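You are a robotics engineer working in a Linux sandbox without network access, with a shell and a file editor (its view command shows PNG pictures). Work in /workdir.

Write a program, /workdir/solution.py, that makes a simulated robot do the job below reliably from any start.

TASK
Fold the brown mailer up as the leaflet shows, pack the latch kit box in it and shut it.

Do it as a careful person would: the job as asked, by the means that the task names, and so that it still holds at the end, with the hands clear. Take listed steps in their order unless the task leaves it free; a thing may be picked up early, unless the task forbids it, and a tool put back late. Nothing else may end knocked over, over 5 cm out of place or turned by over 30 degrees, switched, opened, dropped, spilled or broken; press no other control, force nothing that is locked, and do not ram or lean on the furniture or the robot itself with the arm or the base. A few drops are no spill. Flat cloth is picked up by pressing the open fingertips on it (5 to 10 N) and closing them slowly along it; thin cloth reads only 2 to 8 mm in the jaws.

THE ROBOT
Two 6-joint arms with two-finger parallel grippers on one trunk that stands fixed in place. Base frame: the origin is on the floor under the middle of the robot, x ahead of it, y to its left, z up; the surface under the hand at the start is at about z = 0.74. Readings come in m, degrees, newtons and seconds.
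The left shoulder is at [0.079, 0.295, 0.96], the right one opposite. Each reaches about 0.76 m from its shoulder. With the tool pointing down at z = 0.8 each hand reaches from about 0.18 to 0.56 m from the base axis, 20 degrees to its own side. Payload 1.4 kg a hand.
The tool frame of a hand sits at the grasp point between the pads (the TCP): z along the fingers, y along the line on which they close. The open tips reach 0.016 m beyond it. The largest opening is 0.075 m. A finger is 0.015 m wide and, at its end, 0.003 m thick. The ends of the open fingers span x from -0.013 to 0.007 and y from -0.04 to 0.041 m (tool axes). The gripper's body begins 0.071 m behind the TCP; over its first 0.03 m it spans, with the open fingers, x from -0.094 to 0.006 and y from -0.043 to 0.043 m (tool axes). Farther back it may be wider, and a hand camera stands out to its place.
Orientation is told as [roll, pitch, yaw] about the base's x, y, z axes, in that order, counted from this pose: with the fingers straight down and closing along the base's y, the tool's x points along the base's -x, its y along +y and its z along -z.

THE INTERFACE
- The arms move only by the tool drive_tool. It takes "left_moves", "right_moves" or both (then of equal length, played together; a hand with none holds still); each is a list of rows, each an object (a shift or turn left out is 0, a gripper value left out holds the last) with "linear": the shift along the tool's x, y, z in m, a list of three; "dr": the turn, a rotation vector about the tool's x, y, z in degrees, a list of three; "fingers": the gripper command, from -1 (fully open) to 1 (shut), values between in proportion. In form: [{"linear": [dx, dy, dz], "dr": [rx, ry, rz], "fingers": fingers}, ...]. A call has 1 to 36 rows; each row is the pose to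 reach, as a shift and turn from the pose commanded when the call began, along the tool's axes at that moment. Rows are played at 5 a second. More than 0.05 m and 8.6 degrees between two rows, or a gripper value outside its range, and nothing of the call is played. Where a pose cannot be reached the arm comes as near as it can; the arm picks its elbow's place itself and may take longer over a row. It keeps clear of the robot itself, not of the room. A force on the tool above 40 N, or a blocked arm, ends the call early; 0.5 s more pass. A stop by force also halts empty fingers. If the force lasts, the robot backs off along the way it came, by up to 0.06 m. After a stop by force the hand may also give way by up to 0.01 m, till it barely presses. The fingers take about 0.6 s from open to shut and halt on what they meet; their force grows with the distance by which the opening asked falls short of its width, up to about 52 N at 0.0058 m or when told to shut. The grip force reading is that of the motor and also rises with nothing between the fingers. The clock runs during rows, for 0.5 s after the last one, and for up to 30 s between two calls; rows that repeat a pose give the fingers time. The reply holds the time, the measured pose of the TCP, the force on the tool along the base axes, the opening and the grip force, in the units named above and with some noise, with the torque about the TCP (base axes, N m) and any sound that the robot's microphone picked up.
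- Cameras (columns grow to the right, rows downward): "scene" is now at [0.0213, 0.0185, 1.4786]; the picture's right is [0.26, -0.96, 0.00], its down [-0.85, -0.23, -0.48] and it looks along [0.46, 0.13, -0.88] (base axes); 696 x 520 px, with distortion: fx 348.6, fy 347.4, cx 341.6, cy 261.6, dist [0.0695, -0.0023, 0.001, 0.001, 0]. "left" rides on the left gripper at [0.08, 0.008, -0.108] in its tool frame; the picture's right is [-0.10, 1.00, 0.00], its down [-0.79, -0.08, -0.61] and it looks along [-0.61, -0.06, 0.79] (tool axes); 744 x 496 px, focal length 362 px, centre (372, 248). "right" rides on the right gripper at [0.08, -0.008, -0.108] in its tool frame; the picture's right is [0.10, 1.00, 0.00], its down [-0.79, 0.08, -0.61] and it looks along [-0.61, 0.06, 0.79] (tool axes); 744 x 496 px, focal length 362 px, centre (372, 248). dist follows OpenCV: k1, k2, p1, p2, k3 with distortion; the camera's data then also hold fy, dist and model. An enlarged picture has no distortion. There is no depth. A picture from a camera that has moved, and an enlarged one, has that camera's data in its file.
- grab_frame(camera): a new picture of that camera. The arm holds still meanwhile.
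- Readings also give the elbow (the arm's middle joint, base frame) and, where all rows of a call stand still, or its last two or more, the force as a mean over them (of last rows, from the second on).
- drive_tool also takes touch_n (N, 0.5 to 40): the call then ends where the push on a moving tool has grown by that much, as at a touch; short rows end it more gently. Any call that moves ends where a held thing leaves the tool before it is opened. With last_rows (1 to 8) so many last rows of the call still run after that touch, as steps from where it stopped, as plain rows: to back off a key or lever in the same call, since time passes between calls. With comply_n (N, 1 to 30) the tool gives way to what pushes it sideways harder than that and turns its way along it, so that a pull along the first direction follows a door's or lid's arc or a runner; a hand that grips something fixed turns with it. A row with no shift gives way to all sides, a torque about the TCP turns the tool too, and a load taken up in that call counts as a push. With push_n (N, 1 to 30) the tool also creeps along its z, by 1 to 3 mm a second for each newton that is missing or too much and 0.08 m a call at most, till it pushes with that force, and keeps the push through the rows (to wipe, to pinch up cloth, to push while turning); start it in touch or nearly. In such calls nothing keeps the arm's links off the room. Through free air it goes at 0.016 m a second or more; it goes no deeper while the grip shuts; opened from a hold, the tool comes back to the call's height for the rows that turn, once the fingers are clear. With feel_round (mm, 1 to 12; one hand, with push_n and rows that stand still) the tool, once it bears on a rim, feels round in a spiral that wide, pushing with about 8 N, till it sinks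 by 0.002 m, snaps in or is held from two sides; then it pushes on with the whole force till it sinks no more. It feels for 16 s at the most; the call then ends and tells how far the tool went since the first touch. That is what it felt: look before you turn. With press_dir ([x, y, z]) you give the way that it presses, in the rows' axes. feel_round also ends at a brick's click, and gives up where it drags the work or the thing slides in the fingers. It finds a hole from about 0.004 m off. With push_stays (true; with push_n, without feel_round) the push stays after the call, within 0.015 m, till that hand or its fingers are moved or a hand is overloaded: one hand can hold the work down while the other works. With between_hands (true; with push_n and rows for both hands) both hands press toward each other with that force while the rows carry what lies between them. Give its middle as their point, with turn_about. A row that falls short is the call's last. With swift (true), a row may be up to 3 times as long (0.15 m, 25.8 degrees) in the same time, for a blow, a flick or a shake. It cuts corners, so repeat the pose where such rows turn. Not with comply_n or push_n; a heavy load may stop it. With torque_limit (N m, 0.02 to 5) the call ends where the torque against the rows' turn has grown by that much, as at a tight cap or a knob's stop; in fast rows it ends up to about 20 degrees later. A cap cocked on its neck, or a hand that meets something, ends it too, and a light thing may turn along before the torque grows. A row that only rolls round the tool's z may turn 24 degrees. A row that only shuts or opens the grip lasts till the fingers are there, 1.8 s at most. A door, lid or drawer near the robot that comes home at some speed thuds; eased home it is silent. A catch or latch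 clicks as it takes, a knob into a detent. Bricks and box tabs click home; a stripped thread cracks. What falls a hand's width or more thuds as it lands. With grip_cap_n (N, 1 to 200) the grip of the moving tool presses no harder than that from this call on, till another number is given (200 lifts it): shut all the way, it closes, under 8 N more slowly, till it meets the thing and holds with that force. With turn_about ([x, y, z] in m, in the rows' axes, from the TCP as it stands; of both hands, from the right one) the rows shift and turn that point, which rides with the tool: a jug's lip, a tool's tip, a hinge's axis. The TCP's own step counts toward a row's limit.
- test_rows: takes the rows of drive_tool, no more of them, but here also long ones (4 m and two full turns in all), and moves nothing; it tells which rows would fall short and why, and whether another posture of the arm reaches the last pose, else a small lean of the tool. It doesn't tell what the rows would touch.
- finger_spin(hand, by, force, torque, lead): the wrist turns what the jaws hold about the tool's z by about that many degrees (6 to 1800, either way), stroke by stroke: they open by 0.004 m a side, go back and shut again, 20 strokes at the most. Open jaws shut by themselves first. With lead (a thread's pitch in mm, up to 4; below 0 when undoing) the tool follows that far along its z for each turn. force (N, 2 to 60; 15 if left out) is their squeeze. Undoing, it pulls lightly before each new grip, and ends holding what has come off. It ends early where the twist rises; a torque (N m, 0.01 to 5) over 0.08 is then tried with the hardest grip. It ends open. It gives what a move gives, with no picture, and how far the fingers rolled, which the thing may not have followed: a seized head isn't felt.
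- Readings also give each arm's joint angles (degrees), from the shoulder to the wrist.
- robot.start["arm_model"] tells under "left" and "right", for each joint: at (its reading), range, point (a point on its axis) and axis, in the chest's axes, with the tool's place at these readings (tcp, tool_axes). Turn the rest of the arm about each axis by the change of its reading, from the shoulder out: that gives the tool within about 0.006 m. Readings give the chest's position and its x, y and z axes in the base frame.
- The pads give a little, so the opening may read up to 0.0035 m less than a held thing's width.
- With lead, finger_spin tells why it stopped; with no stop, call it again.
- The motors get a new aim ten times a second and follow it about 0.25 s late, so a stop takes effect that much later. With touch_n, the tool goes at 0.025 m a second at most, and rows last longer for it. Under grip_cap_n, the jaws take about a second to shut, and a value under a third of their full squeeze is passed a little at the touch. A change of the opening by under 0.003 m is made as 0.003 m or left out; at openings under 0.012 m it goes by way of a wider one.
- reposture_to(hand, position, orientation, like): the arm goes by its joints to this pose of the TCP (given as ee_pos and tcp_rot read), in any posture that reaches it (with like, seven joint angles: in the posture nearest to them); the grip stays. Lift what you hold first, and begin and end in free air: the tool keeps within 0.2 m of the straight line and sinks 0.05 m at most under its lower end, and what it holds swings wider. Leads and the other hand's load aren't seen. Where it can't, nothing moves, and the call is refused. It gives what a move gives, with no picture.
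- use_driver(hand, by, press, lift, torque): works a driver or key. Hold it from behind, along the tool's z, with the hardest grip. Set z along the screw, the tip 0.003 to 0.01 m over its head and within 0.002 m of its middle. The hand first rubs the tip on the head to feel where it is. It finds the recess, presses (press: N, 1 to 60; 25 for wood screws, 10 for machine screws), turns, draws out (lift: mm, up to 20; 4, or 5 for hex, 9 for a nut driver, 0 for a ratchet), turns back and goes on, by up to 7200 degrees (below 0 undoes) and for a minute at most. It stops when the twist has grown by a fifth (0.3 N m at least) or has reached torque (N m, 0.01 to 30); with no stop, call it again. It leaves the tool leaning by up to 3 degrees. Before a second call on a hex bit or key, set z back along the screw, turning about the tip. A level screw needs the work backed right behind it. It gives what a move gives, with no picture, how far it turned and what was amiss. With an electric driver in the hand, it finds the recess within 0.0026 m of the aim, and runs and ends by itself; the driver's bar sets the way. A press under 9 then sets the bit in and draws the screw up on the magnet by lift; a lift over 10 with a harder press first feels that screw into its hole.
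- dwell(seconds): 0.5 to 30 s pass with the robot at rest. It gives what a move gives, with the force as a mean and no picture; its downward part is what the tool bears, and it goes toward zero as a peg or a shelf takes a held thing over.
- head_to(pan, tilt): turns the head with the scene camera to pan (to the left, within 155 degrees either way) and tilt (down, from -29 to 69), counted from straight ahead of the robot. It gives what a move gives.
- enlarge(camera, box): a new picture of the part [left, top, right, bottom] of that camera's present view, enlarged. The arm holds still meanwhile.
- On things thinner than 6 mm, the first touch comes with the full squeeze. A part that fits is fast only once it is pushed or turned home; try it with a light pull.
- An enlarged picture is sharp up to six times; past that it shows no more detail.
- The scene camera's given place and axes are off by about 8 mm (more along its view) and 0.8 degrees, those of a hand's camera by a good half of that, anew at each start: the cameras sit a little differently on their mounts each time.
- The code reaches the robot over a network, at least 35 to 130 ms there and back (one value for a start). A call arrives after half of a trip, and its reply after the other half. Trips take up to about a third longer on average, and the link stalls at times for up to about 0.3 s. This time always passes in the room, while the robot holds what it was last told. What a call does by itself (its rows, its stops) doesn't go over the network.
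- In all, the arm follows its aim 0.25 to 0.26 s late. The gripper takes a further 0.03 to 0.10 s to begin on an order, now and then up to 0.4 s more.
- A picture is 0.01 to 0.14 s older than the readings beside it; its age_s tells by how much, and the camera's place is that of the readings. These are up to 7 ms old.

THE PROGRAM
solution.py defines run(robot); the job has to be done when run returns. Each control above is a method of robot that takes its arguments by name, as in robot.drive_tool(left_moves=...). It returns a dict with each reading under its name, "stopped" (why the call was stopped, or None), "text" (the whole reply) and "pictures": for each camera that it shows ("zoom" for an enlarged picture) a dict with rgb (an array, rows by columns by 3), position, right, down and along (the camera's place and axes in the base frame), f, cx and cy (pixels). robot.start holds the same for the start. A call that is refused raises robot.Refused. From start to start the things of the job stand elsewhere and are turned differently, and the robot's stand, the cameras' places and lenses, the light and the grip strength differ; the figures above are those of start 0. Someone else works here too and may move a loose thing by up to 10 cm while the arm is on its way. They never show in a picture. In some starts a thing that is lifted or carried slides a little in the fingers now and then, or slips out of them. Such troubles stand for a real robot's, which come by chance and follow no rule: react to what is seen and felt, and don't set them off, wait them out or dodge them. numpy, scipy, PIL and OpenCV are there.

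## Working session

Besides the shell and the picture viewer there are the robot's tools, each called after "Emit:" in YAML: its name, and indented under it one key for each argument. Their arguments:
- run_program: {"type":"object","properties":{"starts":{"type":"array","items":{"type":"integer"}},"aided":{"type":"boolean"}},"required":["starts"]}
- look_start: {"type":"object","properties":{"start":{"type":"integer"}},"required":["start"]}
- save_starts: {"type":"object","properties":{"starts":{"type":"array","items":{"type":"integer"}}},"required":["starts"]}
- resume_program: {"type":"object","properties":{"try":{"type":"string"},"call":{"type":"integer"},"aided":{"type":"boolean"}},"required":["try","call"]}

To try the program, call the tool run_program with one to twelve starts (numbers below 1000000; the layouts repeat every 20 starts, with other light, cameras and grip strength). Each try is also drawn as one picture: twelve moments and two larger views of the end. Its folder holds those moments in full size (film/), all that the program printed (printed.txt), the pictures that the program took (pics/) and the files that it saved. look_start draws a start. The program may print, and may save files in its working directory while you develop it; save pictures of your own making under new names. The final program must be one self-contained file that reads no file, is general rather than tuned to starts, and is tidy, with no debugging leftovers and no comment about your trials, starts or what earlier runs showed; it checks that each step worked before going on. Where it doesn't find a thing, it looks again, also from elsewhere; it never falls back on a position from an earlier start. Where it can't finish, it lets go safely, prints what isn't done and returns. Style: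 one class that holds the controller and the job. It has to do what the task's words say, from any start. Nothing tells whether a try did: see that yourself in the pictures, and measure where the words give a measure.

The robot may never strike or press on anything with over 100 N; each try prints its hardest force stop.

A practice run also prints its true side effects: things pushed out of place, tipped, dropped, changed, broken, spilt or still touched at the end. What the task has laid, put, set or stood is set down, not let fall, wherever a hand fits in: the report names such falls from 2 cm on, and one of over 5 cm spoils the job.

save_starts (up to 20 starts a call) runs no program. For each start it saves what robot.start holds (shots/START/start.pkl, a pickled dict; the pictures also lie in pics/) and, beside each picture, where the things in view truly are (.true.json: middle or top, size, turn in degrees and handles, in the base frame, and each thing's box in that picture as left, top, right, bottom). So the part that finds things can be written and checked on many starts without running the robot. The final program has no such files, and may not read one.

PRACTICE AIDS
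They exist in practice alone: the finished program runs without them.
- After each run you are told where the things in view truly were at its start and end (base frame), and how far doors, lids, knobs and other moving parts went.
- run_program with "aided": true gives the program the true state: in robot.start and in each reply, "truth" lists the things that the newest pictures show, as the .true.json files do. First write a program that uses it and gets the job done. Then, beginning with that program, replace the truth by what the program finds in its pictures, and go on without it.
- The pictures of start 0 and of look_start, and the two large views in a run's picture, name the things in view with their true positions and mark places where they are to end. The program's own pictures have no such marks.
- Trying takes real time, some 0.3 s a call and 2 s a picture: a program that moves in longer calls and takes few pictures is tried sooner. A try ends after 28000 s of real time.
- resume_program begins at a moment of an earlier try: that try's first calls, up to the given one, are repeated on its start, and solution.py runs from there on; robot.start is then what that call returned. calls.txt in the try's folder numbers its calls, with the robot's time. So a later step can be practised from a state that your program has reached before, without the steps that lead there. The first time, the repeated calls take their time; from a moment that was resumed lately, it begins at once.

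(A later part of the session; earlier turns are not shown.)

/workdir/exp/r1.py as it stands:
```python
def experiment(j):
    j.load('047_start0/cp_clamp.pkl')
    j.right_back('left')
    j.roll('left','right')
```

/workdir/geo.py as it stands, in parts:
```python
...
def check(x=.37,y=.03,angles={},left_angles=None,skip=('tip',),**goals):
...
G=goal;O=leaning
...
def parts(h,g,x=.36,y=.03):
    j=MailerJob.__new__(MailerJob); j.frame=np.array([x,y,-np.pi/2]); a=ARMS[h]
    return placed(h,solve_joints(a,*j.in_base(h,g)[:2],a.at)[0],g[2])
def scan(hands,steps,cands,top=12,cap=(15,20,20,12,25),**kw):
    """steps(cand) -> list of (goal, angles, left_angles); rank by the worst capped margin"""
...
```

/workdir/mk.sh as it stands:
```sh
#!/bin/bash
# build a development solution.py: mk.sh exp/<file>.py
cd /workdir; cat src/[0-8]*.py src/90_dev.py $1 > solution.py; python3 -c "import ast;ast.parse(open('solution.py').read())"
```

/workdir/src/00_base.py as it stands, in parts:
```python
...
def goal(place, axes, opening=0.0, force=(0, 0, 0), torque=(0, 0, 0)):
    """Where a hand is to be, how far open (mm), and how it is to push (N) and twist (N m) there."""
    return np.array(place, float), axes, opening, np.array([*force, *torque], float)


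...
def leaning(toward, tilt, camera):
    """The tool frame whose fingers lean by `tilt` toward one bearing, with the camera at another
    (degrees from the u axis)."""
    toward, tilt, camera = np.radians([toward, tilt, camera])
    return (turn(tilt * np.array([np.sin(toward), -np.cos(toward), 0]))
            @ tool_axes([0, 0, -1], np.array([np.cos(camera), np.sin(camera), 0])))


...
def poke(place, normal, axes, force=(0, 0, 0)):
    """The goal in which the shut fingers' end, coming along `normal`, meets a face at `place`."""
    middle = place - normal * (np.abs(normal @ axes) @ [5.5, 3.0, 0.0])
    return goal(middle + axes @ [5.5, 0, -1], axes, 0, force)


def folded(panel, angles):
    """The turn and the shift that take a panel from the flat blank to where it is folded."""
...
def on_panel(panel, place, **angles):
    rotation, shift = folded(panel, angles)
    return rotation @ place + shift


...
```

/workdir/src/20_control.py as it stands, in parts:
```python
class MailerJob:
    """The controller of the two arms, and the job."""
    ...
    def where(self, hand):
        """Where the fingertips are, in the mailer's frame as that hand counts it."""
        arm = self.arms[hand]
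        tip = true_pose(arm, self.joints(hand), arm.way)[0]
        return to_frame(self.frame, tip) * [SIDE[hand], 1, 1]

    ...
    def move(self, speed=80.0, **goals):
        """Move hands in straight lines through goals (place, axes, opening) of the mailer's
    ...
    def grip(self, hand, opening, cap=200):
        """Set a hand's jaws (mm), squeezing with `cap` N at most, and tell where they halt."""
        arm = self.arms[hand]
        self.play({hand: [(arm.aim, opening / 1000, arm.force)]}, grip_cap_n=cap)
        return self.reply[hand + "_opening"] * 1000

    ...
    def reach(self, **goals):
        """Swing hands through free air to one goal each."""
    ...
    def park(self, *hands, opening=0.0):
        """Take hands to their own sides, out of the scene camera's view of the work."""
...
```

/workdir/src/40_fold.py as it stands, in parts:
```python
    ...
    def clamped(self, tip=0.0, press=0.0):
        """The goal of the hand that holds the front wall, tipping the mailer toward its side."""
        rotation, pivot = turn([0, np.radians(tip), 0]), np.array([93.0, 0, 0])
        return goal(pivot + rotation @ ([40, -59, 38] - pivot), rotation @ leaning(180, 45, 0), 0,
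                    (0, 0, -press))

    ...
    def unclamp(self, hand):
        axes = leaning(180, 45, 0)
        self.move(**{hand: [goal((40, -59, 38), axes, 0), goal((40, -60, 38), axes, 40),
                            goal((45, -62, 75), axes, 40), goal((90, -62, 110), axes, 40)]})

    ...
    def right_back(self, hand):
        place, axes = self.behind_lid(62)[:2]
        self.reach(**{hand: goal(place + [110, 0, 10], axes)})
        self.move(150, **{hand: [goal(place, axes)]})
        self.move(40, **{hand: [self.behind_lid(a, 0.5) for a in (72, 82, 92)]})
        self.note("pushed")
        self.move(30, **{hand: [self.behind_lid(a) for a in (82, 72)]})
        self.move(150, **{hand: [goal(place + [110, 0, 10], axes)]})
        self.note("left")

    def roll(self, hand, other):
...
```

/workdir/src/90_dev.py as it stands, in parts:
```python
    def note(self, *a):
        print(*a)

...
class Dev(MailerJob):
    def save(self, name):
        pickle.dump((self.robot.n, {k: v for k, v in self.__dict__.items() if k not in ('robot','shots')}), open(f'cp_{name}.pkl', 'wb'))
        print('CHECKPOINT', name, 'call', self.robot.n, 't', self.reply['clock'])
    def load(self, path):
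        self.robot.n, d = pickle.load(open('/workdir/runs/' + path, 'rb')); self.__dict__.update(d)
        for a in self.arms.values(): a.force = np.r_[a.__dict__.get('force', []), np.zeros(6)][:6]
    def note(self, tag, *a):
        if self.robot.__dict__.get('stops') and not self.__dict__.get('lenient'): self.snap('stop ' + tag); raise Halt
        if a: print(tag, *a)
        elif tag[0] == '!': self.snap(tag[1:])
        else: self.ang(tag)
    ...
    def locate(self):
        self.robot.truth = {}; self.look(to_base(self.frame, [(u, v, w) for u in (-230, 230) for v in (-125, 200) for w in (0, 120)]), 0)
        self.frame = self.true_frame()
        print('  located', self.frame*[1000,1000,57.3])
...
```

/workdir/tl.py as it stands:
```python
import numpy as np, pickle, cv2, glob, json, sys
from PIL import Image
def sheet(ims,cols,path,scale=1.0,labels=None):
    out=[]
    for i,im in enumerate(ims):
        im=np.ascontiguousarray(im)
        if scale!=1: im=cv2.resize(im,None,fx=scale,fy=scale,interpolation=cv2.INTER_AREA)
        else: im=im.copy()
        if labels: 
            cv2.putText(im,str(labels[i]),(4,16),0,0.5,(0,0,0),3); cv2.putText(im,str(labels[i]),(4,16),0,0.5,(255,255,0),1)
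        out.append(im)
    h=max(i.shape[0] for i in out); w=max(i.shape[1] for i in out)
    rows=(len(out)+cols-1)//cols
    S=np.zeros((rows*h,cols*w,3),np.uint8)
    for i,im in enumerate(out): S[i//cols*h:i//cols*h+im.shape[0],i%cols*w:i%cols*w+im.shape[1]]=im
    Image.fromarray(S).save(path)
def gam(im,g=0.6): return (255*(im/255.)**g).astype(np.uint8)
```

Emit:
resume_program:
  try: "047_start0"
  call: 269
  aided: true

```text
start 0: the program crashed; ended at 493 s after 4 calls; force stops 0; side effects: spares mailer front is still touched; picture: runs/054_start0/film.png
truly, at the start (base frame, m): brown mailer middle [0.375, 0.164, 0.741], turned -127.0 degrees; latch kit box middle [0.454, -0.119, 0.754], turned -2.0 degrees; brown mailer inside top [0.379, 0.162, 0.743], turned -127.0 degrees; brown mailer front wall middle [0.303, 0.218, 0.741], turned to 0.0 degrees (shut 90.0, open 0.0); brown mailer left front ear middle [0.373, 0.311, 0.741], turned to -0.0 degrees (shut 90.0, open 0.0); brown mailer left outer wall middle [0.45, 0.264, 0.741], turned to -0.0 degrees (shut 90.0, open 0.0); brown mailer right front ear middle [0.234, 0.124, 0.741], turned to -0.0 degrees (shut 90.0, open 0.0); brown mailer right outer wall middle [0.301, 0.064, 0.741], turned to -0.0 degrees (shut 90.0, open 0.0); brown mailer back wall middle [0.448, 0.11, 0.741], turned to -0.0 degrees (shut 90.0, open 0.0); brown mailer left wall top middle [0.471, 0.292, 0.741], turned to 0.0 degrees (shut 90.0, open 0.0); brown mailer left back ear middle [0.516, 0.204, 0.741], turned to 0.0 degrees (shut 90.0, open 0.0); brown mailer right wall top middle [0.28, 0.036, 0.741], turned to 0.0 degrees (shut 90.0, open 0.0); brown mailer left inner wall middle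 [0.491, 0.32, 0.741], turned to 0.0 degrees (shut 90.0, open 0.0); brown mailer right back ear middle [0.378, 0.018, 0.741], turned to 0.0 degrees (shut 90.0, open 0.0); brown mailer right inner wall middle [0.259, 0.008, 0.741], turned to 0.0 degrees (shut 90.0, open 0.0); brown mailer lid middle [0.519, 0.057, 0.741], turned to -0.0 degrees (shut 90.0, open 0.0)
truly, at the end (base frame, m): brown mailer middle [0.364, 0.032, 0.741], turned -91.0 degrees; latch kit box middle [0.551, -0.234, 0.754], turned 60.0 degrees; brown mailer inside top [0.368, 0.032, 0.743], turned -91.0 degrees; brown mailer left lid wing middle [0.434, 0.134, 0.863], turned to 20.6 degrees (shut 90.0, open 0.0); brown mailer front wall middle [0.305, 0.033, 0.773], turned to 90.1 degrees (shut 90.0, open 0.0); brown mailer right front ear middle [0.302, -0.083, 0.772], turned to -0.7 degrees (shut 90.0, open 0.0); brown mailer lid middle [0.439, 0.03, 0.861], turned to 0.8 degrees (shut 90.0, open 0.0); brown mailer left back ear middle [0.404, 0.126, 0.775], turned to 79.5 degrees (shut 90.0, open 0.0); brown mailer right back ear middle [0.399, -0.061, 0.775], turned to 84.7 degrees (shut 90.0, open 0.0); brown mailer right outer wall middle [0.361, -0.093, 0.742], turned to 0.2 degrees (shut 90.0, open 0.0); brown mailer back wall middle [0.428, 0.03, 0.773], turned to 81.8 degrees (shut 90.0, open 0.0); brown mailer tuck flap middle [0.45, 0.03, 0.945], turned to 0.2 degrees (shut 90.0, open 0.0); brown mailer right wall top middle [0.36, -0.128, 0.742], turned to -0.8 degrees (shut 90.0, open 0.0); brown mailer left front ear middle [0.334, 0.124, 0.772], turned to 86.8 degrees (shut 90.0, open 0.0); brown mailer left outer wall middle [0.367, 0.157, 0.742], turned to 0.1 degrees (shut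 90.0, open 0.0); brown mailer right lid wing middle [0.437, -0.075, 0.862], turned to 0.1 degrees (shut 90.0, open 0.0)
truly, parts that move: brown mailer front wall turns from 90 (shut) to 0 (open) degrees: 0 at the start, 0 to 91 on the way, 90.1 at the end; brown mailer left front ear turns from 90 (shut) to 0 (open) degrees: -0 at the start, -0 to 86.8 on the way, 86.8 at the end; brown mailer left outer wall turns from 90 (shut) to 0 (open) degrees: -0 at the start, -0 to 0.1 on the way, 0.1 at the end; brown mailer right front ear turns from 90 (shut) to 0 (open) degrees: -0 at the start, -0.7 to -0 on the way, -0.7 at the end; brown mailer right outer wall turns from 90 (shut) to 0 (open) degrees: -0 at the start, -0 to 0.2 on the way, 0.2 at the end; brown mailer back wall turns from 90 (shut) to 0 (open) degrees: -0 at the start, -0 to 92.3 on the way, 81.8 at the end; brown mailer left wall top turns from 90 (shut) to 0 (open) degrees: 0 at the start, -0.7 to 0 on the way, -0.7 at the end; brown mailer left back ear turns from 90 (shut) to 0 (open) degrees: 0 at the start, 0 to 79.5 on the way, 79.5 at the end
[pushed] B=92 F=91 eLB=80 eLF=87 eRB=85 wL=21 | 0 -0 y0.0 UP0 t1 | l:70 56 102 F(2 4 -1) r:41 -61 39 F(-0 -0 8)
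Traceback (most recent call last):
  File "solution.py", line 983, in run
    try: experiment(job)
         ~~~~~~~~~~^^^^^
  File "solution.py", line 988, in experiment
    j.right_back('left')
    ~~~~~~~~~~~~^^^^^^^^
  File "solution.py", line 872, in right_back
    self.move(150, **{hand: [goal(place + [110, 0, 10], axes)]})
    ~~~~~~~~~^^^^^^^^^^^^^^^^^^^^^^^^^^^^^^^^^^^^^^^^^^^^^^^^^^^
  File "solution.py", line 498, in move
    raise Unfinished(f"the {hand} arm does not reach its place")
<run_path>.Unfinished: the left arm does not reach its place
```

```bash
cd /workdir; python3 - <<'E'
s=open('src/40_fold.py').read()
s=s.replace('''        self.reach(**{hand: goal(place + [110, 0, 10], axes)})
''','''        aside = goal(place + [100, 0, 0], leaning(175, 55, -90))
        self.reach(**{hand: aside})
''').replace('''[goal(place + [110, 0, 10], axes)]})
        self.note("left")''','''[goal(place, axes), aside]})
        self.note("left")''')
open('src/40_fold.py','w').write(s)
E
./mk.sh exp/r1.py
```

```text
(no output)
```

Emit:
resume_program:
  try: "047_start0"
  call: 269
  aided: true

```text
start 0: the program ran to its end; ended at 519 s after 27 calls; force stops 0; side effects: spares mailer front is still touched; picture: runs/055_start0/film.png
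truly, at the start (base frame, m): brown mailer middle [0.375, 0.164, 0.741], turned -127.0 degrees; latch kit box middle [0.454, -0.119, 0.754], turned -2.0 degrees; brown mailer inside top [0.379, 0.162, 0.743], turned -127.0 degrees; brown mailer front wall middle [0.303, 0.218, 0.741], turned to 0.0 degrees (shut 90.0, open 0.0); brown mailer left front ear middle [0.373, 0.311, 0.741], turned to -0.0 degrees (shut 90.0, open 0.0); brown mailer left outer wall middle [0.45, 0.264, 0.741], turned to -0.0 degrees (shut 90.0, open 0.0); brown mailer right front ear middle [0.234, 0.124, 0.741], turned to -0.0 degrees (shut 90.0, open 0.0); brown mailer right outer wall middle [0.301, 0.064, 0.741], turned to -0.0 degrees (shut 90.0, open 0.0); brown mailer back wall middle [0.448, 0.11, 0.741], turned to -0.0 degrees (shut 90.0, open 0.0); brown mailer left wall top middle [0.471, 0.292, 0.741], turned to 0.0 degrees (shut 90.0, open 0.0); brown mailer left back ear middle [0.516, 0.204, 0.741], turned to 0.0 degrees (shut 90.0, open 0.0); brown mailer right wall top middle [0.28, 0.036, 0.741], turned to 0.0 degrees (shut 90.0, open 0.0); brown mailer left inner wall middle [0.491, 0.32, 0.741], turned to 0.0 degrees (shut 90.0, open 0.0); brown mailer right back ear middle [0.378, 0.018, 0.741], turned to 0.0 degrees (shut 90.0, open 0.0); brown mailer right inner wall middle [0.259, 0.008, 0.741], turned to 0.0 degrees (shut 90.0, open 0.0); brown mailer lid middle [0.519, 0.057, 0.741], turned to -0.0 degrees (shut 90.0, open 0.0)
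truly, at the end (base frame, m): brown mailer middle [0.367, 0.033, 0.741], turned -91.0 degrees; latch kit box middle [0.551, -0.234, 0.754], turned 60.0 degrees; brown mailer inside top [0.371, 0.033, 0.743], turned -91.0 degrees; brown mailer front wall middle [0.308, 0.035, 0.773], turned to 90.2 degrees (shut 90.0, open 0.0); brown mailer left inner wall middle [0.37, 0.139, 0.812], turned to 64.6 degrees (shut 90.0, open 0.0); brown mailer right front ear middle [0.305, -0.081, 0.772], turned to -0.7 degrees (shut 90.0, open 0.0); brown mailer left wall top middle [0.37, 0.167, 0.794], turned to 36.4 degrees (shut 90.0, open 0.0); brown mailer left front ear middle [0.337, 0.125, 0.772], turned to 87.0 degrees (shut 90.0, open 0.0); brown mailer left lid wing middle [0.438, 0.135, 0.862], turned to 20.6 degrees (shut 90.0, open 0.0); brown mailer left outer wall middle [0.37, 0.147, 0.766], turned to 50.7 degrees (shut 90.0, open 0.0); brown mailer right back ear middle [0.402, -0.06, 0.775], turned to 84.7 degrees (shut 90.0, open 0.0); brown mailer right outer wall middle [0.364, -0.092, 0.742], turned to 0.7 degrees (shut 90.0, open 0.0); brown mailer left back ear middle [0.407, 0.127, 0.775], turned to 79.7 degrees (shut 90.0, open 0.0); brown mailer back wall middle [0.431, 0.032, 0.773], turned to 81.2 degrees (shut 90.0, open 0.0); brown mailer right wall top middle [0.363, -0.127, 0.742], turned to 1.2 degrees (shut 90.0, open 0.0); brown mailer lid middle [0.443, 0.031, 0.861], turned to 0.8 degrees (shut 90.0, open 0.0)
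truly, parts that move: brown mailer front wall turns from 90 (shut) to 0 (open) degrees: 0 at the start, 0 to 90.9 on the way, 90.2 at the end; brown mailer left front ear turns from 90 (shut) to 0 (open) degrees: -0 at the start, -0 to 90 on the way, 87 at the end; brown mailer left outer wall turns from 90 (shut) to 0 (open) degrees: -0 at the start, -0 to 90.4 on the way, 50.7 at the end; brown mailer right front ear turns from 90 (shut) to 0 (open) degrees: -0 at the start, -0.7 to -0 on the way, -0.7 at the end; brown mailer right outer wall turns from 90 (shut) to 0 (open) degrees: -0 at the start, -0 to 2.5 on the way, 0.7 at the end; brown mailer back wall turns from 90 (shut) to 0 (open) degrees: -0 at the start, -0 to 92.3 on the way, 81.2 at the end; brown mailer left wall top turns from 90 (shut) to 0 (open) degrees: 0 at the start, -0.7 to 74.4 on the way, 36.4 at the end; brown mailer left back ear turns from 90 (shut) to 0 (open) degrees: 0 at the start, 0 to 93.6 on the way, 79.7 at the end
[pushed] B=92 F=91 eLB=80 eLF=87 eRB=85 wL=21 | 0 -0 y0.0 UP0 t1 | l:70 56 101 F(0 3 -1) r:41 -61 39 F(1 -1 8)
[left] B=82 | 0 -0 y0.0 | l:168 107 85 F(1 1 -1)
[tipped] B=82 F=90 eLF=87 eRB=85 oR=2.5 tR=2.3 | 3 2 y-0.5 UP12 t6 | l:247 -6 7 F(1 -0 -0) r:45 -58 49 F(-1 1 1)
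[under] B=80 F=90 eLB=80 eLF=87 eRB=85 iL=7.5 oL=15 tL=8.4 wL=21 | -1 3 y0.0 | l:203 -8 41 F(0 1 -3) r:40 -59 40 F(1 -1 7)
[55 [0.1 1.7 0.2]] oL=42 oR=0.7 tR=1.2 | -1 3 y0.0 | l:170 -7 85 F(1 2 -2)
[85 [-2.5  1.2 -0.2]] B=78 eLB=85 eLF=88 oL=72 | -1 3 y-0.0 | l:119 -6 113 F(2 1 -0)
[110 [-1.3  0.3 -0. ]] eLB=90 eLF=90 oL=90 tL=9.5 | -1 3 y0.0 | l:87 -4 109 F(1 2 0)
[120 [-2.5  0.3 -0.7]] iL=14 tL=16 | -1 3 y0.0 | l:84 -4 105 F(2 -3 2)
[135 [-4.6  0.3 -0.9]] eLB=91 tL=31 | -1 3 y0.0 | l:80 -3 96 F(1 -1 3)
[150 [-2.4  1.2 -1. ]] eLB=93 tL=46 | -1 3 y0.0 | l:82 -3 83 F(1 -2 2)
[165 [-1.2  1.3 -1.4]] tL=61 | -1 3 y0.0 | l:79 -4 72 F(0 0 4)
[180 [ 1.7  1.5 -2.7]] eLB=90 iL=19 oL=86 tL=74 | -1 3 y0.1 | l:81 -4 60 F(0 0 4)
[200 [ 1.4  1.3 -1.3]] iL=47 tL=67 | -1 3 y0.0 | l:80 -5 49 F(-1 -1 3)
[220 [ 1.3  1.4 -2.1]] B=80 eLB=89 iL=70 oL=88 tL=64 | -1 3 y0.0 | l:83 -5 40 F(-0 -1 4)
[245 [ 2.5 -0.   1.5]] iL=88 tL=62 | -1 3 y0.1 |
[270 [ 3.7 -0.3  2.5]] iL=111 oL=90 tL=59 | -1 3 y0.1 | l:87 -5 38 F(1 -3 3)
[squeezed 0.0081] B=81 F=90 eLB=90 eLF=90 eRB=85 iL=121 oL=90 tL=59 wL=21 | -1 3 y0.0 |
CHECKPOINT squeezed call 294 t 516.1
[rolled] B=81 F=90 eLB=80 eLF=87 eRB=85 iL=65 oL=51 tL=36 wL=21 | -1 3 y0.0 | l:90 -27 105 F(1 0 -0)
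```

```bash
cd /workdir
cat > exp/r2.py <<'E'
def experiment(j):
    j.load('055_start0/cp_squeezed.pkl'); j.lenient=True
    ax=O(90,33,-90); P=np.array([88,-5,37.])
    j.move(left=[G(P,ax,0,(0,0,-25))]*3); j.note('press25')
    j.move(left=[G(P,ax,0,(0,0,-10))]); j.note(f"cap {j.grip('left',0,8):.1f}")
    j.unclamp('right'); j.note('unclamped')
    def behind(a,push=0):
        face = folded("back", {"back": a})[0]
        return poke(on_panel("back", (-20, 200, 0), back=a), face[:, 2], O(205, 66, -75), push * face[:, 2])
    place,axes=behind(68)[:2]
    j.move(150,right=[G((190,0,150),O(180,45,-45)),G((190,120,140),O(175,55,-90)),G(place+[60,15,0],axes),G(place,axes)])
    for a,f in ((82,0.5),(88,1.5),(92,2.5)):
        j.move(30,right=[behind(a,f)]); j.note(f'push {a}')
    j.note('!pushed')
    for f in (15,25):
        j.move(20,left=[G(P-[0,0,6],ax,0,(0,0,-f))]*3); j.note(f'down {f}')
    j.note(f"cap {j.grip('left',0,15):.1f}")
    j.move(20,left=[G(P-[0,0,12],ax,0,(0,0,-28))]*3); j.note(f'down')
    j.move(20,left=[G(j.where('left'),ax,0)]); j.note(f"cap {j.grip('left',0,200):.1f}")
    j.grip('left',40); j.move(left=[G(P+[0,-20,70],ax,40)],right=[behind(68)]); j.note('!end')
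E
./mk.sh exp/r2.py;  cat > o.py <<'E'
from geo import *
j=MailerJob.__new__(MailerJob)
def behind(a,push=0):
        face = folded("back", {"back": a})[0]
        return poke(on_panel("back", (-20, 200, 0), back=a), face[:, 2], O(205, 66, -75), push * face[:, 2])
place,axes=behind(68)[:2]
W=dict(front=88,back=82,front_ear=88,back_ear=88)
for g in [G((190,0,150),O(180,45,-45)),G((190,120,140),O(175,55,-90)),G(place+[60,15,0],axes),G(place,axes),behind(82)]:
    print(g[0],check(.365,.037,W,W,right=g,left=G((88,-5,37),O(90,33,-90),8),skip=('tip',)).split('|')[0::2])
E
python3 o.py
```

```text
[190.   0. 150.] ['r [  7  17 107  47  45 -35] z 180:camera rob 60:- card 60:- ', ' hands 150:-']
[190. 120. 140.] ['r [ 0 47 74 52 35  3] z 161:body rob 60:- card 60:- ', ' hands 150:-']
[ 42.8 129.1 130.6] ['r [16 77 27 77 25 -8] MISS31 z 119:body rob 60:- card 33:finger/Rlid ', ' hands 124:body/tip']
[-17.2 114.1 130.6] ['r [22 88  4 71 24 23] MISS20 z 127:body rob 60:- card 9:camera/Rwing ', ' hands 87:body/tip']
[-17.2  80.8 141.3] ['r [24 85  9 86 24  8] MISS22 z 131:body rob 60:- card 0:finger/Rlid ', ' hands 47:body/tip']
```

```bash
cd /workdir; cat > o.py <<'E'
from geo import *
W=dict(front=88,back=82,front_ear=88,back_ear=88)
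def behind(a,c):
    face = folded("back", {"back": a})[0]
    return poke(on_panel("back", (c[0], c[1], 0), back=a), face[:, 2], O(*c[2:]))
oth={'right':parts('left',G((88,-5,37),O(90,33,-90),8)),'left':parts('right',G((88,-5,37),O(90,33,-90),8))}
scan(('right',),lambda c:[(behind(a,c),{**W,'back':max(a,80)},None,oth) for a in (70,90)],list(itertools.product((-20,20),(180,230),(165,180,195),(30,45,60),(-130,-90,-60,-20))),top=10,cap=(12,20,20,6,25))
E
OMP_NUM_THREADS=1 python3 o.py
```

```text
20 of 144  margins: joint table robot card hands
(-20, 180, 195, 60, -90) [29. 99. 30.  8. 40.] finger/Rlid
(20, 180, 195, 45, -90) [22. 99. 30.  7. 40.] finger/Rlid
(20, 180, 195, 60, -90) [28. 99. 30.  8. 40.] finger/Rlid
(20, 180, 195, 60, -60) [28. 99. 30.  7. 40.] body/Rtuck
(20, 180, 195, 30, -90) [11. 99. 30.  6. 40.] finger/Rlid
(20, 230, 195, 60, -90) [ 8. 99. 30.  8. 40.] finger/Rtuck
(20, 230, 195, 60, -130) [21. 99. 30.  3. 40.] finger/Rtuck
(20, 180, 180, 60, -90) [33. 99. 30.  2. 40.] finger/Rtuck
(20, 180, 180, 45, -90) [47. 99. 30.  2. 40.] finger/Rtuck
(-20, 180, 180, 60, -90) [35. 99. 30.  2. 40.] finger/Rtuck
```

```bash
cd /workdir; sed -i 's/(-20, 200, 0), back=a), face\[:, 2\], O(205, 66, -75)/(-20, 180, 0), back=a), face[:, 2], O(195, 60, -90)/; s/G(place+\[60,15,0\],axes)/G(place+[60,10,0],O(190,58,-90))/' exp/r2.py; ./mk.sh exp/r2.py
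```

```text
(no output)
```

Emit:
resume_program:
  try: "055_start0"
  call: 294
  aided: true

```text
start 0: the program ran to its end; ended at 541 s after 18 calls; force stops 0; side effects: spares mailer left side is still touched; spares mailer left inner is still touched; spares mailer front is still touched; picture: runs/056_start0/film.png
truly, at the start (base frame, m): brown mailer middle [0.375, 0.164, 0.741], turned -127.0 degrees; latch kit box middle [0.454, -0.119, 0.754], turned -2.0 degrees; brown mailer inside top [0.379, 0.162, 0.743], turned -127.0 degrees; brown mailer front wall middle [0.303, 0.218, 0.741], turned to 0.0 degrees (shut 90.0, open 0.0); brown mailer left front ear middle [0.373, 0.311, 0.741], turned to -0.0 degrees (shut 90.0, open 0.0); brown mailer left outer wall middle [0.45, 0.264, 0.741], turned to -0.0 degrees (shut 90.0, open 0.0); brown mailer right front ear middle [0.234, 0.124, 0.741], turned to -0.0 degrees (shut 90.0, open 0.0); brown mailer right outer wall middle [0.301, 0.064, 0.741], turned to -0.0 degrees (shut 90.0, open 0.0); brown mailer back wall middle [0.448, 0.11, 0.741], turned to -0.0 degrees (shut 90.0, open 0.0); brown mailer left wall top middle [0.471, 0.292, 0.741], turned to 0.0 degrees (shut 90.0, open 0.0); brown mailer left back ear middle [0.516, 0.204, 0.741], turned to 0.0 degrees (shut 90.0, open 0.0); brown mailer right wall top middle [0.28, 0.036, 0.741], turned to 0.0 degrees (shut 90.0, open 0.0); brown mailer left inner wall middle [0.491, 0.32, 0.741], turned to 0.0 degrees (shut 90.0, open 0.0); brown mailer right back ear middle [0.378, 0.018, 0.741], turned to 0.0 degrees (shut 90.0, open 0.0); brown mailer right inner wall middle [0.259, 0.008, 0.741], turned to 0.0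 degrees (shut 90.0, open 0.0); brown mailer lid middle [0.519, 0.057, 0.741], turned to -0.0 degrees (shut 90.0, open 0.0)
truly, at the end (base frame, m): brown mailer middle [0.311, 0.075, 0.783], turned -95.0 degrees; latch kit box middle [0.551, -0.234, 0.754], turned 60.0 degrees; brown mailer inside top [0.315, 0.075, 0.783], turned -95.0 degrees; brown mailer left front ear middle [0.299, 0.16, 0.839], turned to 89.1 degrees (shut 90.0, open 0.0); brown mailer left inner wall middle [0.334, 0.142, 0.831], turned to 100.9 degrees (shut 90.0, open 0.0); brown mailer left outer wall middle [0.331, 0.164, 0.824], turned to 87.4 degrees (shut 90.0, open 0.0); brown mailer left wall top middle [0.345, 0.158, 0.854], turned to 47.9 degrees (shut 90.0, open 0.0); brown mailer lid middle [0.423, 0.056, 0.864], turned to -0.1 degrees (shut 90.0, open 0.0); brown mailer left back ear middle [0.364, 0.159, 0.81], turned to 89.1 degrees (shut 90.0, open 0.0); brown mailer tuck flap middle [0.464, 0.043, 0.937], turned to 0.2 degrees (shut 90.0, open 0.0); brown mailer front wall middle [0.267, 0.072, 0.837], turned to 84.7 degrees (shut 90.0, open 0.0); brown mailer right lid wing middle [0.414, -0.049, 0.851], turned to 0.1 degrees (shut 90.0, open 0.0); brown mailer back wall middle [0.38, 0.069, 0.787], turned to 84.8 degrees (shut 90.0, open 0.0); brown mailer left lid wing middle [0.426, 0.159, 0.88], turned to 14.8 degrees (shut 90.0, open 0.0); brown mailer right back ear middle [0.349, -0.022, 0.787], turned to 84.4 degrees (shut 90.0, open 0.0); brown mailer right front ear middle [0.257, -0.043, 0.821], turned to -0.6 degrees (shut 90.0, open 0.0)
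truly, parts that move: brown mailer front wall turns from 90 (shut) to 0 (open) degrees: 0 at the start, 0 to 90.9 on the way, 84.7 at the end; brown mailer left front ear turns from 90 (shut) to 0 (open) degrees: -0 at the start, -0 to 90 on the way, 89.1 at the end; brown mailer left outer wall turns from 90 (shut) to 0 (open) degrees: -0 at the start, -0 to 90.4 on the way, 87.4 at the end; brown mailer right front ear turns from 90 (shut) to 0 (open) degrees: -0 at the start, -0.7 to -0 on the way, -0.6 at the end; brown mailer right outer wall turns from 90 (shut) to 0 (open) degrees: -0 at the start, -0 to 2.5 on the way, 0 at the end; brown mailer back wall turns from 90 (shut) to 0 (open) degrees: -0 at the start, -0 to 92.3 on the way, 84.8 at the end; brown mailer left wall top turns from 90 (shut) to 0 (open) degrees: 0 at the start, -0.7 to 74.4 on the way, 47.9 at the end; brown mailer left back ear turns from 90 (shut) to 0 (open) degrees: 0 at the start, 0 to 93.6 on the way, 89.1 at the end
   call 295 left hand out of reach, approached as far as the arm can : row 9 (row 9: the arm would meet the robot's body; short by 0.007 m and 1.0 degrees)
[press25]  | -1 3 y0.0 | l:89 -9 36 F(0 0 12)
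   call 296 left hand out of reach, approached as far as the arm can : row 1 (row 1: the arm would meet the robot's body; short by 0.005 m and 1.0 degrees)
[cap 8.6] tL=60 | -1 3 y0.1 |
[unclamped] iL=119 | -1 3 y0.1 | r:90 -63 113 F(-1 1 -1)
[push 82] B=82 lid=2.3 tL=61 | -1 3 y0.1 | r:-16 79 125 F(0 0 -0)
[push 88] B=87 lid=4.4 | -1 3 y0.1 | r:-18 66 128 F(0 3 -1)
[push 92] B=89 lid=7.6 wL=14 | -1 3 y0.0 | r:-16 57 127 F(-0 5 -1)
[pushed] B=89 F=90 eLB=90 eLF=90 eRB=85 iL=118 lid=7.6 oL=90 tL=62 wL=14 | -1 3 y0.0 |
   call 304 left hand out of reach, approached as far as the arm can : row 1 (row 1: the arm would meet the robot's body; short by 0.013 m and 2.0 degrees)
[down 15]  | -1 3 y0.0 |
   call 305 left hand out of reach, approached as far as the arm can : row 1 (row 1: the arm would meet the robot's body; short by 0.012 m and 2.0 degrees)
[down 25]  | -1 2 y-0.1 |
[cap 8.8]  | -1 2 y-0.1 |
   call 307 left hand out of reach, approached as far as the arm can : row 1 (row 1: the arm would meet the robot's body; short by 0.015 m and 2.0 degrees)
[down]  | -1 2 y-0.1 |
[cap 8.3]  | -1 2 y-0.1 |
[end] B=85 F=85 eLB=89 eLF=89 eRB=84 iL=101 oL=87 tL=48 wL=15 | -37 -41 y-3.6 UP41 t25 | l:113 -59 73 F(1 -0 -0) r:-20 106 121 F(1 -2 1)
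```

```bash
cd /workdir
python3 - <<'E'
s=open('exp/r2.py').read()
s=s.replace("    j.move(left=[G(P,ax,0,(0,0,-25))]*3); j.note('press25')\n","    j.frame=j.frame+[.035,0,0]; j.move(30,left=[G(P,ax,0)],right=[j.clamped()]); j.locate(); j.note('moved')\n")
s=s.replace("    j.note('!pushed')\n","    j.save('pushed')\n")
s=s.replace("j.grip('left',40); j.move(left=[G(P+[0,-20,70],ax,40)],right=[behind(68)]); j.note('!end')","j.note('tight'); j.grip('left',40); j.note('!end')")
s=s.replace("O(195, 60, -90)","O(190, 60, -90)").replace("(-20, 180, 0)","(10, 180, 0)")
open('exp/r2.py','w').write(s)
E
./mk.sh exp/r2.py
```

```text
(no output)
```

Emit:
resume_program:
  try: "055_start0"
  call: 294
  aided: true

```text
start 0: the program ran to its end; ended at 541 s after 17 calls; force stops 0; side effects: spares mailer is still touched; spares mailer left inner is still touched; picture: runs/057_start0/film.png
truly, at the start (base frame, m): brown mailer middle [0.375, 0.164, 0.741], turned -127.0 degrees; latch kit box middle [0.454, -0.119, 0.754], turned -2.0 degrees; brown mailer inside top [0.379, 0.162, 0.743], turned -127.0 degrees; brown mailer front wall middle [0.303, 0.218, 0.741], turned to 0.0 degrees (shut 90.0, open 0.0); brown mailer left front ear middle [0.373, 0.311, 0.741], turned to -0.0 degrees (shut 90.0, open 0.0); brown mailer left outer wall middle [0.45, 0.264, 0.741], turned to -0.0 degrees (shut 90.0, open 0.0); brown mailer right front ear middle [0.234, 0.124, 0.741], turned to -0.0 degrees (shut 90.0, open 0.0); brown mailer right outer wall middle [0.301, 0.064, 0.741], turned to -0.0 degrees (shut 90.0, open 0.0); brown mailer back wall middle [0.448, 0.11, 0.741], turned to -0.0 degrees (shut 90.0, open 0.0); brown mailer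 left wall top middle [0.471, 0.292, 0.741], turned to 0.0 degrees (shut 90.0, open 0.0); brown mailer left back ear middle [0.516, 0.204, 0.741], turned to 0.0 degrees (shut 90.0, open 0.0); brown mailer right wall top middle [0.28, 0.036, 0.741], turned to 0.0 degrees (shut 90.0, open 0.0); brown mailer left inner wall middle [0.491, 0.32, 0.741], turned to 0.0 degrees (shut 90.0, open 0.0); brown mailer right back ear middle [0.378, 0.018, 0.741], turned to 0.0 degrees (shut 90.0, open 0.0); brown mailer right inner wall middle [0.259, 0.008, 0.741], turned to 0.0 degrees (shut 90.0, open 0.0); brown mailer lid middle [0.519, 0.057, 0.741], turned to -0.0 degrees (shut 90.0, open 0.0)
truly, at the end (base frame, m): brown mailer middle [0.385, 0.04, 0.741], turned -93.0 degrees; latch kit box middle [0.551, -0.234, 0.754], turned 60.0 degrees; brown mailer inside top [0.389, 0.04, 0.743], turned -93.0 degrees; brown mailer left front ear middle [0.354, 0.132, 0.774], turned to 89.5 degrees (shut 90.0, open 0.0); brown mailer left outer wall middle [0.39, 0.133, 0.773], turned to 89.8 degrees (shut 90.0, open 0.0); brown mailer left inner wall middle [0.389, 0.125, 0.776], turned to 109.1 degrees (shut 90.0, open 0.0); brown mailer lid middle [0.448, 0.037, 0.862], turned to 0.6 degrees (shut 90.0, open 0.0); brown mailer left wall top middle [0.389, 0.13, 0.806], turned to 67.5 degrees (shut 90.0, open 0.0); brown mailer left back ear middle [0.423, 0.128, 0.773], turned to 89.5 degrees (shut 90.0, open 0.0); brown mailer right lid wing middle [0.443, -0.068, 0.863], turned to 0.1 degrees (shut 90.0, open 0.0); brown mailer tuck flap middle [0.451, 0.037, 0.947], turned to 0.2 degrees (shut 90.0, open 0.0); brown mailer back wall middle [0.445, 0.037, 0.773], turned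 to 87.6 degrees (shut 90.0, open 0.0); brown mailer front wall middle [0.323, 0.043, 0.773], turned to 84.2 degrees (shut 90.0, open 0.0); brown mailer right back ear middle [0.414, -0.054, 0.773], turned to 84.2 degrees (shut 90.0, open 0.0); brown mailer left lid wing middle [0.447, 0.142, 0.863], turned to 15.1 degrees (shut 90.0, open 0.0); brown mailer right outer wall middle [0.379, -0.085, 0.742], turned to 0.2 degrees (shut 90.0, open 0.0)
truly, parts that move: brown mailer front wall turns from 90 (shut) to 0 (open) degrees: 0 at the start, 0 to 90.2 on the way, 84.2 at the end; brown mailer left front ear turns from 90 (shut) to 0 (open) degrees: -0 at the start, -0 to 90 on the way, 89.5 at the end; brown mailer left outer wall turns from 90 (shut) to 0 (open) degrees: -0 at the start, -0 to 90.4 on the way, 89.8 at the end; brown mailer right front ear turns from 90 (shut) to 0 (open) degrees: -0 at the start, -0.7 to -0 on the way, -0.7 at the end; brown mailer right outer wall turns from 90 (shut) to 0 (open) degrees: -0 at the start, -0 to 0.7 on the way, 0.2 at the end; brown mailer back wall turns from 90 (shut) to 0 (open) degrees: -0 at the start, -0 to 89.7 on the way, 87.6 at the end; brown mailer left wall top turns from 90 (shut) to 0 (open) degrees: 0 at the start, 0 to 72.8 on the way, 67.5 at the end; brown mailer left back ear turns from 90 (shut) to 0 (open) degrees: 0 at the start, 0 to 90 on the way, 89.5 at the end
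  located [397.8  36.5 -92.6]
[moved]  | 0 0 y-0.0 | l:88 -8 38 F(0 -2 0) r:41 -59 41 F(0 -1 -0)
[cap 8.6] iL=119 tL=60 | 0 0 y0.2 | l:88 -9 37 F(-0 -2 12)
[unclamped]  | 0 0 y0.2 | r:91 -63 114 F(-1 0 -0)
[push 82] lid=1.4 | 0 0 y0.0 | r:15 78 123 F(-1 4 -1)
[push 88] B=83 lid=7.9 | 0 0 y0.1 | r:15 69 125 F(-0 1 0)
[push 92] B=89 F=89 iL=118 tL=62 wL=15 | 0 0 y0.0 | r:13 56 125 F(0 3 0)
CHECKPOINT pushed call 303 t 532.7
[down 15] iL=112 lid=3.3 tL=68 | 0 -2 y-0.0 | l:88 -13 24 F(-2 1 14)
[down 25] B=88 F=87 iL=108 lid=0.9 tL=73 | -6 -11 y1.7 | l:97 -32 4 F(-2 4 13)
[cap 9.1]  | -6 -11 y1.7 |
   call 307 left hand out of reach, approached as far as the arm can : row 2 (row 2: the arm would meet the robot's body; short by 0.011 m and 2.0 degrees)
[down]  | -6 -11 y1.7 | l:98 -33 3 F(-1 2 17)
   call 308 left hand out of reach, approached as far as the arm can : row 1 (row 1: the arm would meet the robot's body; short by 0.004 m and 7.0 degrees)
[cap 8.6]  | -6 -11 y1.7 |
[tight]  | -6 -11 y1.7 |
[end] B=88 F=84 eLB=90 eLF=90 eRB=84 iL=109 oL=90 tL=68 wL=15 | -9 -15 y-0.5 | l:109 -39 0 F(1 2 18)
```

```bash
cd /workdir
cat > exp/r2.py <<'E'
def experiment(j):
    j.load('047_start0/cp_clamp.pkl'); j.lenient=True
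    j.frame=j.frame+[.038,0,0]; j.move(40,right=[j.clamped()]); j.unclamp('right'); j.park('right'); j.locate(); j.note('moved')
    for tilt,v,w,right in ((33,5,20,0),(33,5,20,1),(45,10,20,0)):
        if right: j.right_back('left')
        ax=O(90,tilt,-90); P=np.array([92,v,w]); up=-ax[:,2]
        j.reach(left=G(P+up*80+[0,0,20],ax,40))
        j.move(left=[G(P+up*50,ax,40),G(P,ax,40)]); j.move(left=[G(P-[2,0,0],ax,14)]); j.note('in')
        j.note(f"cap {j.grip('left',0,6):.1f}")
        for f,d in ((6,4),(10,8),(14,12)):
            j.move(20,left=[G(P-[2,0,d],ax,0,(0,0,-f))]*2); j.note(f'down {f}')
        j.note(f"!cap {j.grip('left',0,200):.1f}")
        j.move(left=[G(P-[2,0,10],ax,0)]); j.grip('left',40); j.move(left=[G(P+up*80+[0,0,20],ax,40)]); j.locate(); j.note('off')
E
./mk.sh exp/r2.py
```

```text
(no output)
```

Emit:
resume_program:
  try: "047_start0"
  call: 269
  aided: true

```text
start 0: the program crashed; ended at 513 s after 18 calls; force stops 0; side effects: none; picture: runs/058_start0/film.png
truly, at the start (base frame, m): brown mailer middle [0.375, 0.164, 0.741], turned -127.0 degrees; latch kit box middle [0.454, -0.119, 0.754], turned -2.0 degrees; brown mailer inside top [0.379, 0.162, 0.743], turned -127.0 degrees; brown mailer front wall middle [0.303, 0.218, 0.741], turned to 0.0 degrees (shut 90.0, open 0.0); brown mailer left front ear middle [0.373, 0.311, 0.741], turned to -0.0 degrees (shut 90.0, open 0.0); brown mailer left outer wall middle [0.45, 0.264, 0.741], turned to -0.0 degrees (shut 90.0, open 0.0); brown mailer right front ear middle [0.234, 0.124, 0.741], turned to -0.0 degrees (shut 90.0, open 0.0); brown mailer right outer wall middle [0.301, 0.064, 0.741], turned to -0.0 degrees (shut 90.0, open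 0.0); brown mailer back wall middle [0.448, 0.11, 0.741], turned to -0.0 degrees (shut 90.0, open 0.0); brown mailer left wall top middle [0.471, 0.292, 0.741], turned to 0.0 degrees (shut 90.0, open 0.0); brown mailer left back ear middle [0.516, 0.204, 0.741], turned to 0.0 degrees (shut 90.0, open 0.0); brown mailer right wall top middle [0.28, 0.036, 0.741], turned to 0.0 degrees (shut 90.0, open 0.0); brown mailer left inner wall middle [0.491, 0.32, 0.741], turned to 0.0 degrees (shut 90.0, open 0.0); brown mailer right back ear middle [0.378, 0.018, 0.741], turned to 0.0 degrees (shut 90.0, open 0.0); brown mailer right inner wall middle [0.259, 0.008, 0.741], turned to 0.0 degrees (shut 90.0, open 0.0); brown mailer lid middle [0.519, 0.057, 0.741], turned to -0.0 degrees (shut 90.0, open 0.0)
truly, at the end (base frame, m): brown mailer middle [0.399, 0.036, 0.741], turned -92.0 degrees; latch kit box middle [0.551, -0.234, 0.754], turned 60.0 degrees; brown mailer inside top [0.403, 0.036, 0.743], turned -92.0 degrees; brown mailer left lid wing middle [0.5, 0.137, 0.857], turned to 14.8 degrees (shut 90.0, open 0.0); brown mailer left back ear middle [0.449, 0.129, 0.779], turned to 79.6 degrees (shut 90.0, open 0.0); brown mailer left inner wall middle [0.407, 0.23, 0.742], turned to 0.7 degrees (shut 90.0, open 0.0); brown mailer left wall top middle [0.406, 0.196, 0.742], turned to -0.5 degrees (shut 90.0, open 0.0); brown mailer left outer wall middle [0.404, 0.161, 0.742], turned to 0.1 degrees (shut 90.0, open 0.0); brown mailer left front ear middle [0.366, 0.13, 0.775], turned to 84.7 degrees (shut 90.0, open 0.0); brown mailer lid middle [0.501, 0.032, 0.854], turned to 0.2 degrees (shut 90.0, open 0.0); brown mailer back wall middle [0.47, 0.033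, 0.771], turned to 69.3 degrees (shut 90.0, open 0.0); brown mailer tuck flap middle [0.53, 0.031, 0.934], turned to 0.2 degrees (shut 90.0, open 0.0); brown mailer front wall middle [0.336, 0.039, 0.772], turned to 82.6 degrees (shut 90.0, open 0.0); brown mailer right back ear middle [0.441, -0.058, 0.779], turned to 84.7 degrees (shut 90.0, open 0.0); brown mailer right lid wing middle [0.497, -0.073, 0.855], turned to 0.1 degrees (shut 90.0, open 0.0); mailer leaflet middle [0.816, 0.167, 0.873], turned -93.0 degrees
truly, parts that move: brown mailer front wall turns from 90 (shut) to 0 (open) degrees: 0 at the start, 0 to 90.1 on the way, 82.6 at the end; brown mailer left front ear turns from 90 (shut) to 0 (open) degrees: -0 at the start, -0 to 87 on the way, 84.7 at the end; brown mailer left outer wall turns from 90 (shut) to 0 (open) degrees: -0 at the start, -0.5 to 0.2 on the way, 0.1 at the end; brown mailer right front ear turns from 90 (shut) to 0 (open) degrees: -0 at the start, -0.7 to -0 on the way, -0.7 at the end; brown mailer right outer wall turns from 90 (shut) to 0 (open) degrees: -0 at the start, -0 to 0.4 on the way, 0.4 at the end; brown mailer back wall turns from 90 (shut) to 0 (open) degrees: -0 at the start, -0 to 87.7 on the way, 69.3 at the end; brown mailer left wall top turns from 90 (shut) to 0 (open) degrees: 0 at the start, -0.7 to 0 on the way, -0.5 at the end; brown mailer left back ear turns from 90 (shut) to 0 (open) degrees: 0 at the start, 0 to 87 on the way, 79.6 at the end
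  located [397.5  41.2 -91.8]
[moved] eLB=80 eLF=87 wL=21 | 0 0 y-0.0 |
[in] B=71 F=83 eLB=81 eRB=85 | -0 0 y-0.1 | l:92 5 19 F(1 -1 -0)
[cap 2.3] eLB=86 | 1 1 y-0.2 |
[down 6]  | 1 1 y-0.2 | l:91 4 17 F(1 -3 9)
[down 10] B=88 F=87 eLB=84 eLF=84 | 0 -1 y0.2 | l:94 -3 3 F(-1 1 7)
[down 14]  | 0 -1 y0.2 | l:93 -5 1 F(0 0 14)
[cap 2.6] B=88 F=88 eLB=85 eLF=84 eRB=85 wL=21 | 0 -1 y0.2 |
  located [397.2  41.4 -91.7]
[off] B=82 F=83 eLB=80 | -0 0 y0.0 | l:94 -40 108 F(-0 0 -0)
Traceback (most recent call last):
  File "solution.py", line 984, in run
    try: experiment(job)
         ~~~~~~~~~~^^^^^
  File "solution.py", line 991, in experiment
    if right: j.right_back('left')
              ~~~~~~~~~~~~^^^^^^^^
  File "solution.py", line 869, in right_back
    self.move(150, **{hand: [goal(place, axes)]})
    ~~~~~~~~~^^^^^^^^^^^^^^^^^^^^^^^^^^^^^^^^^^^^
  File "solution.py", line 498, in move
    raise Unfinished(f"the {hand} arm does not reach its place")
<run_path>.Unfinished: the left arm does not reach its place
```

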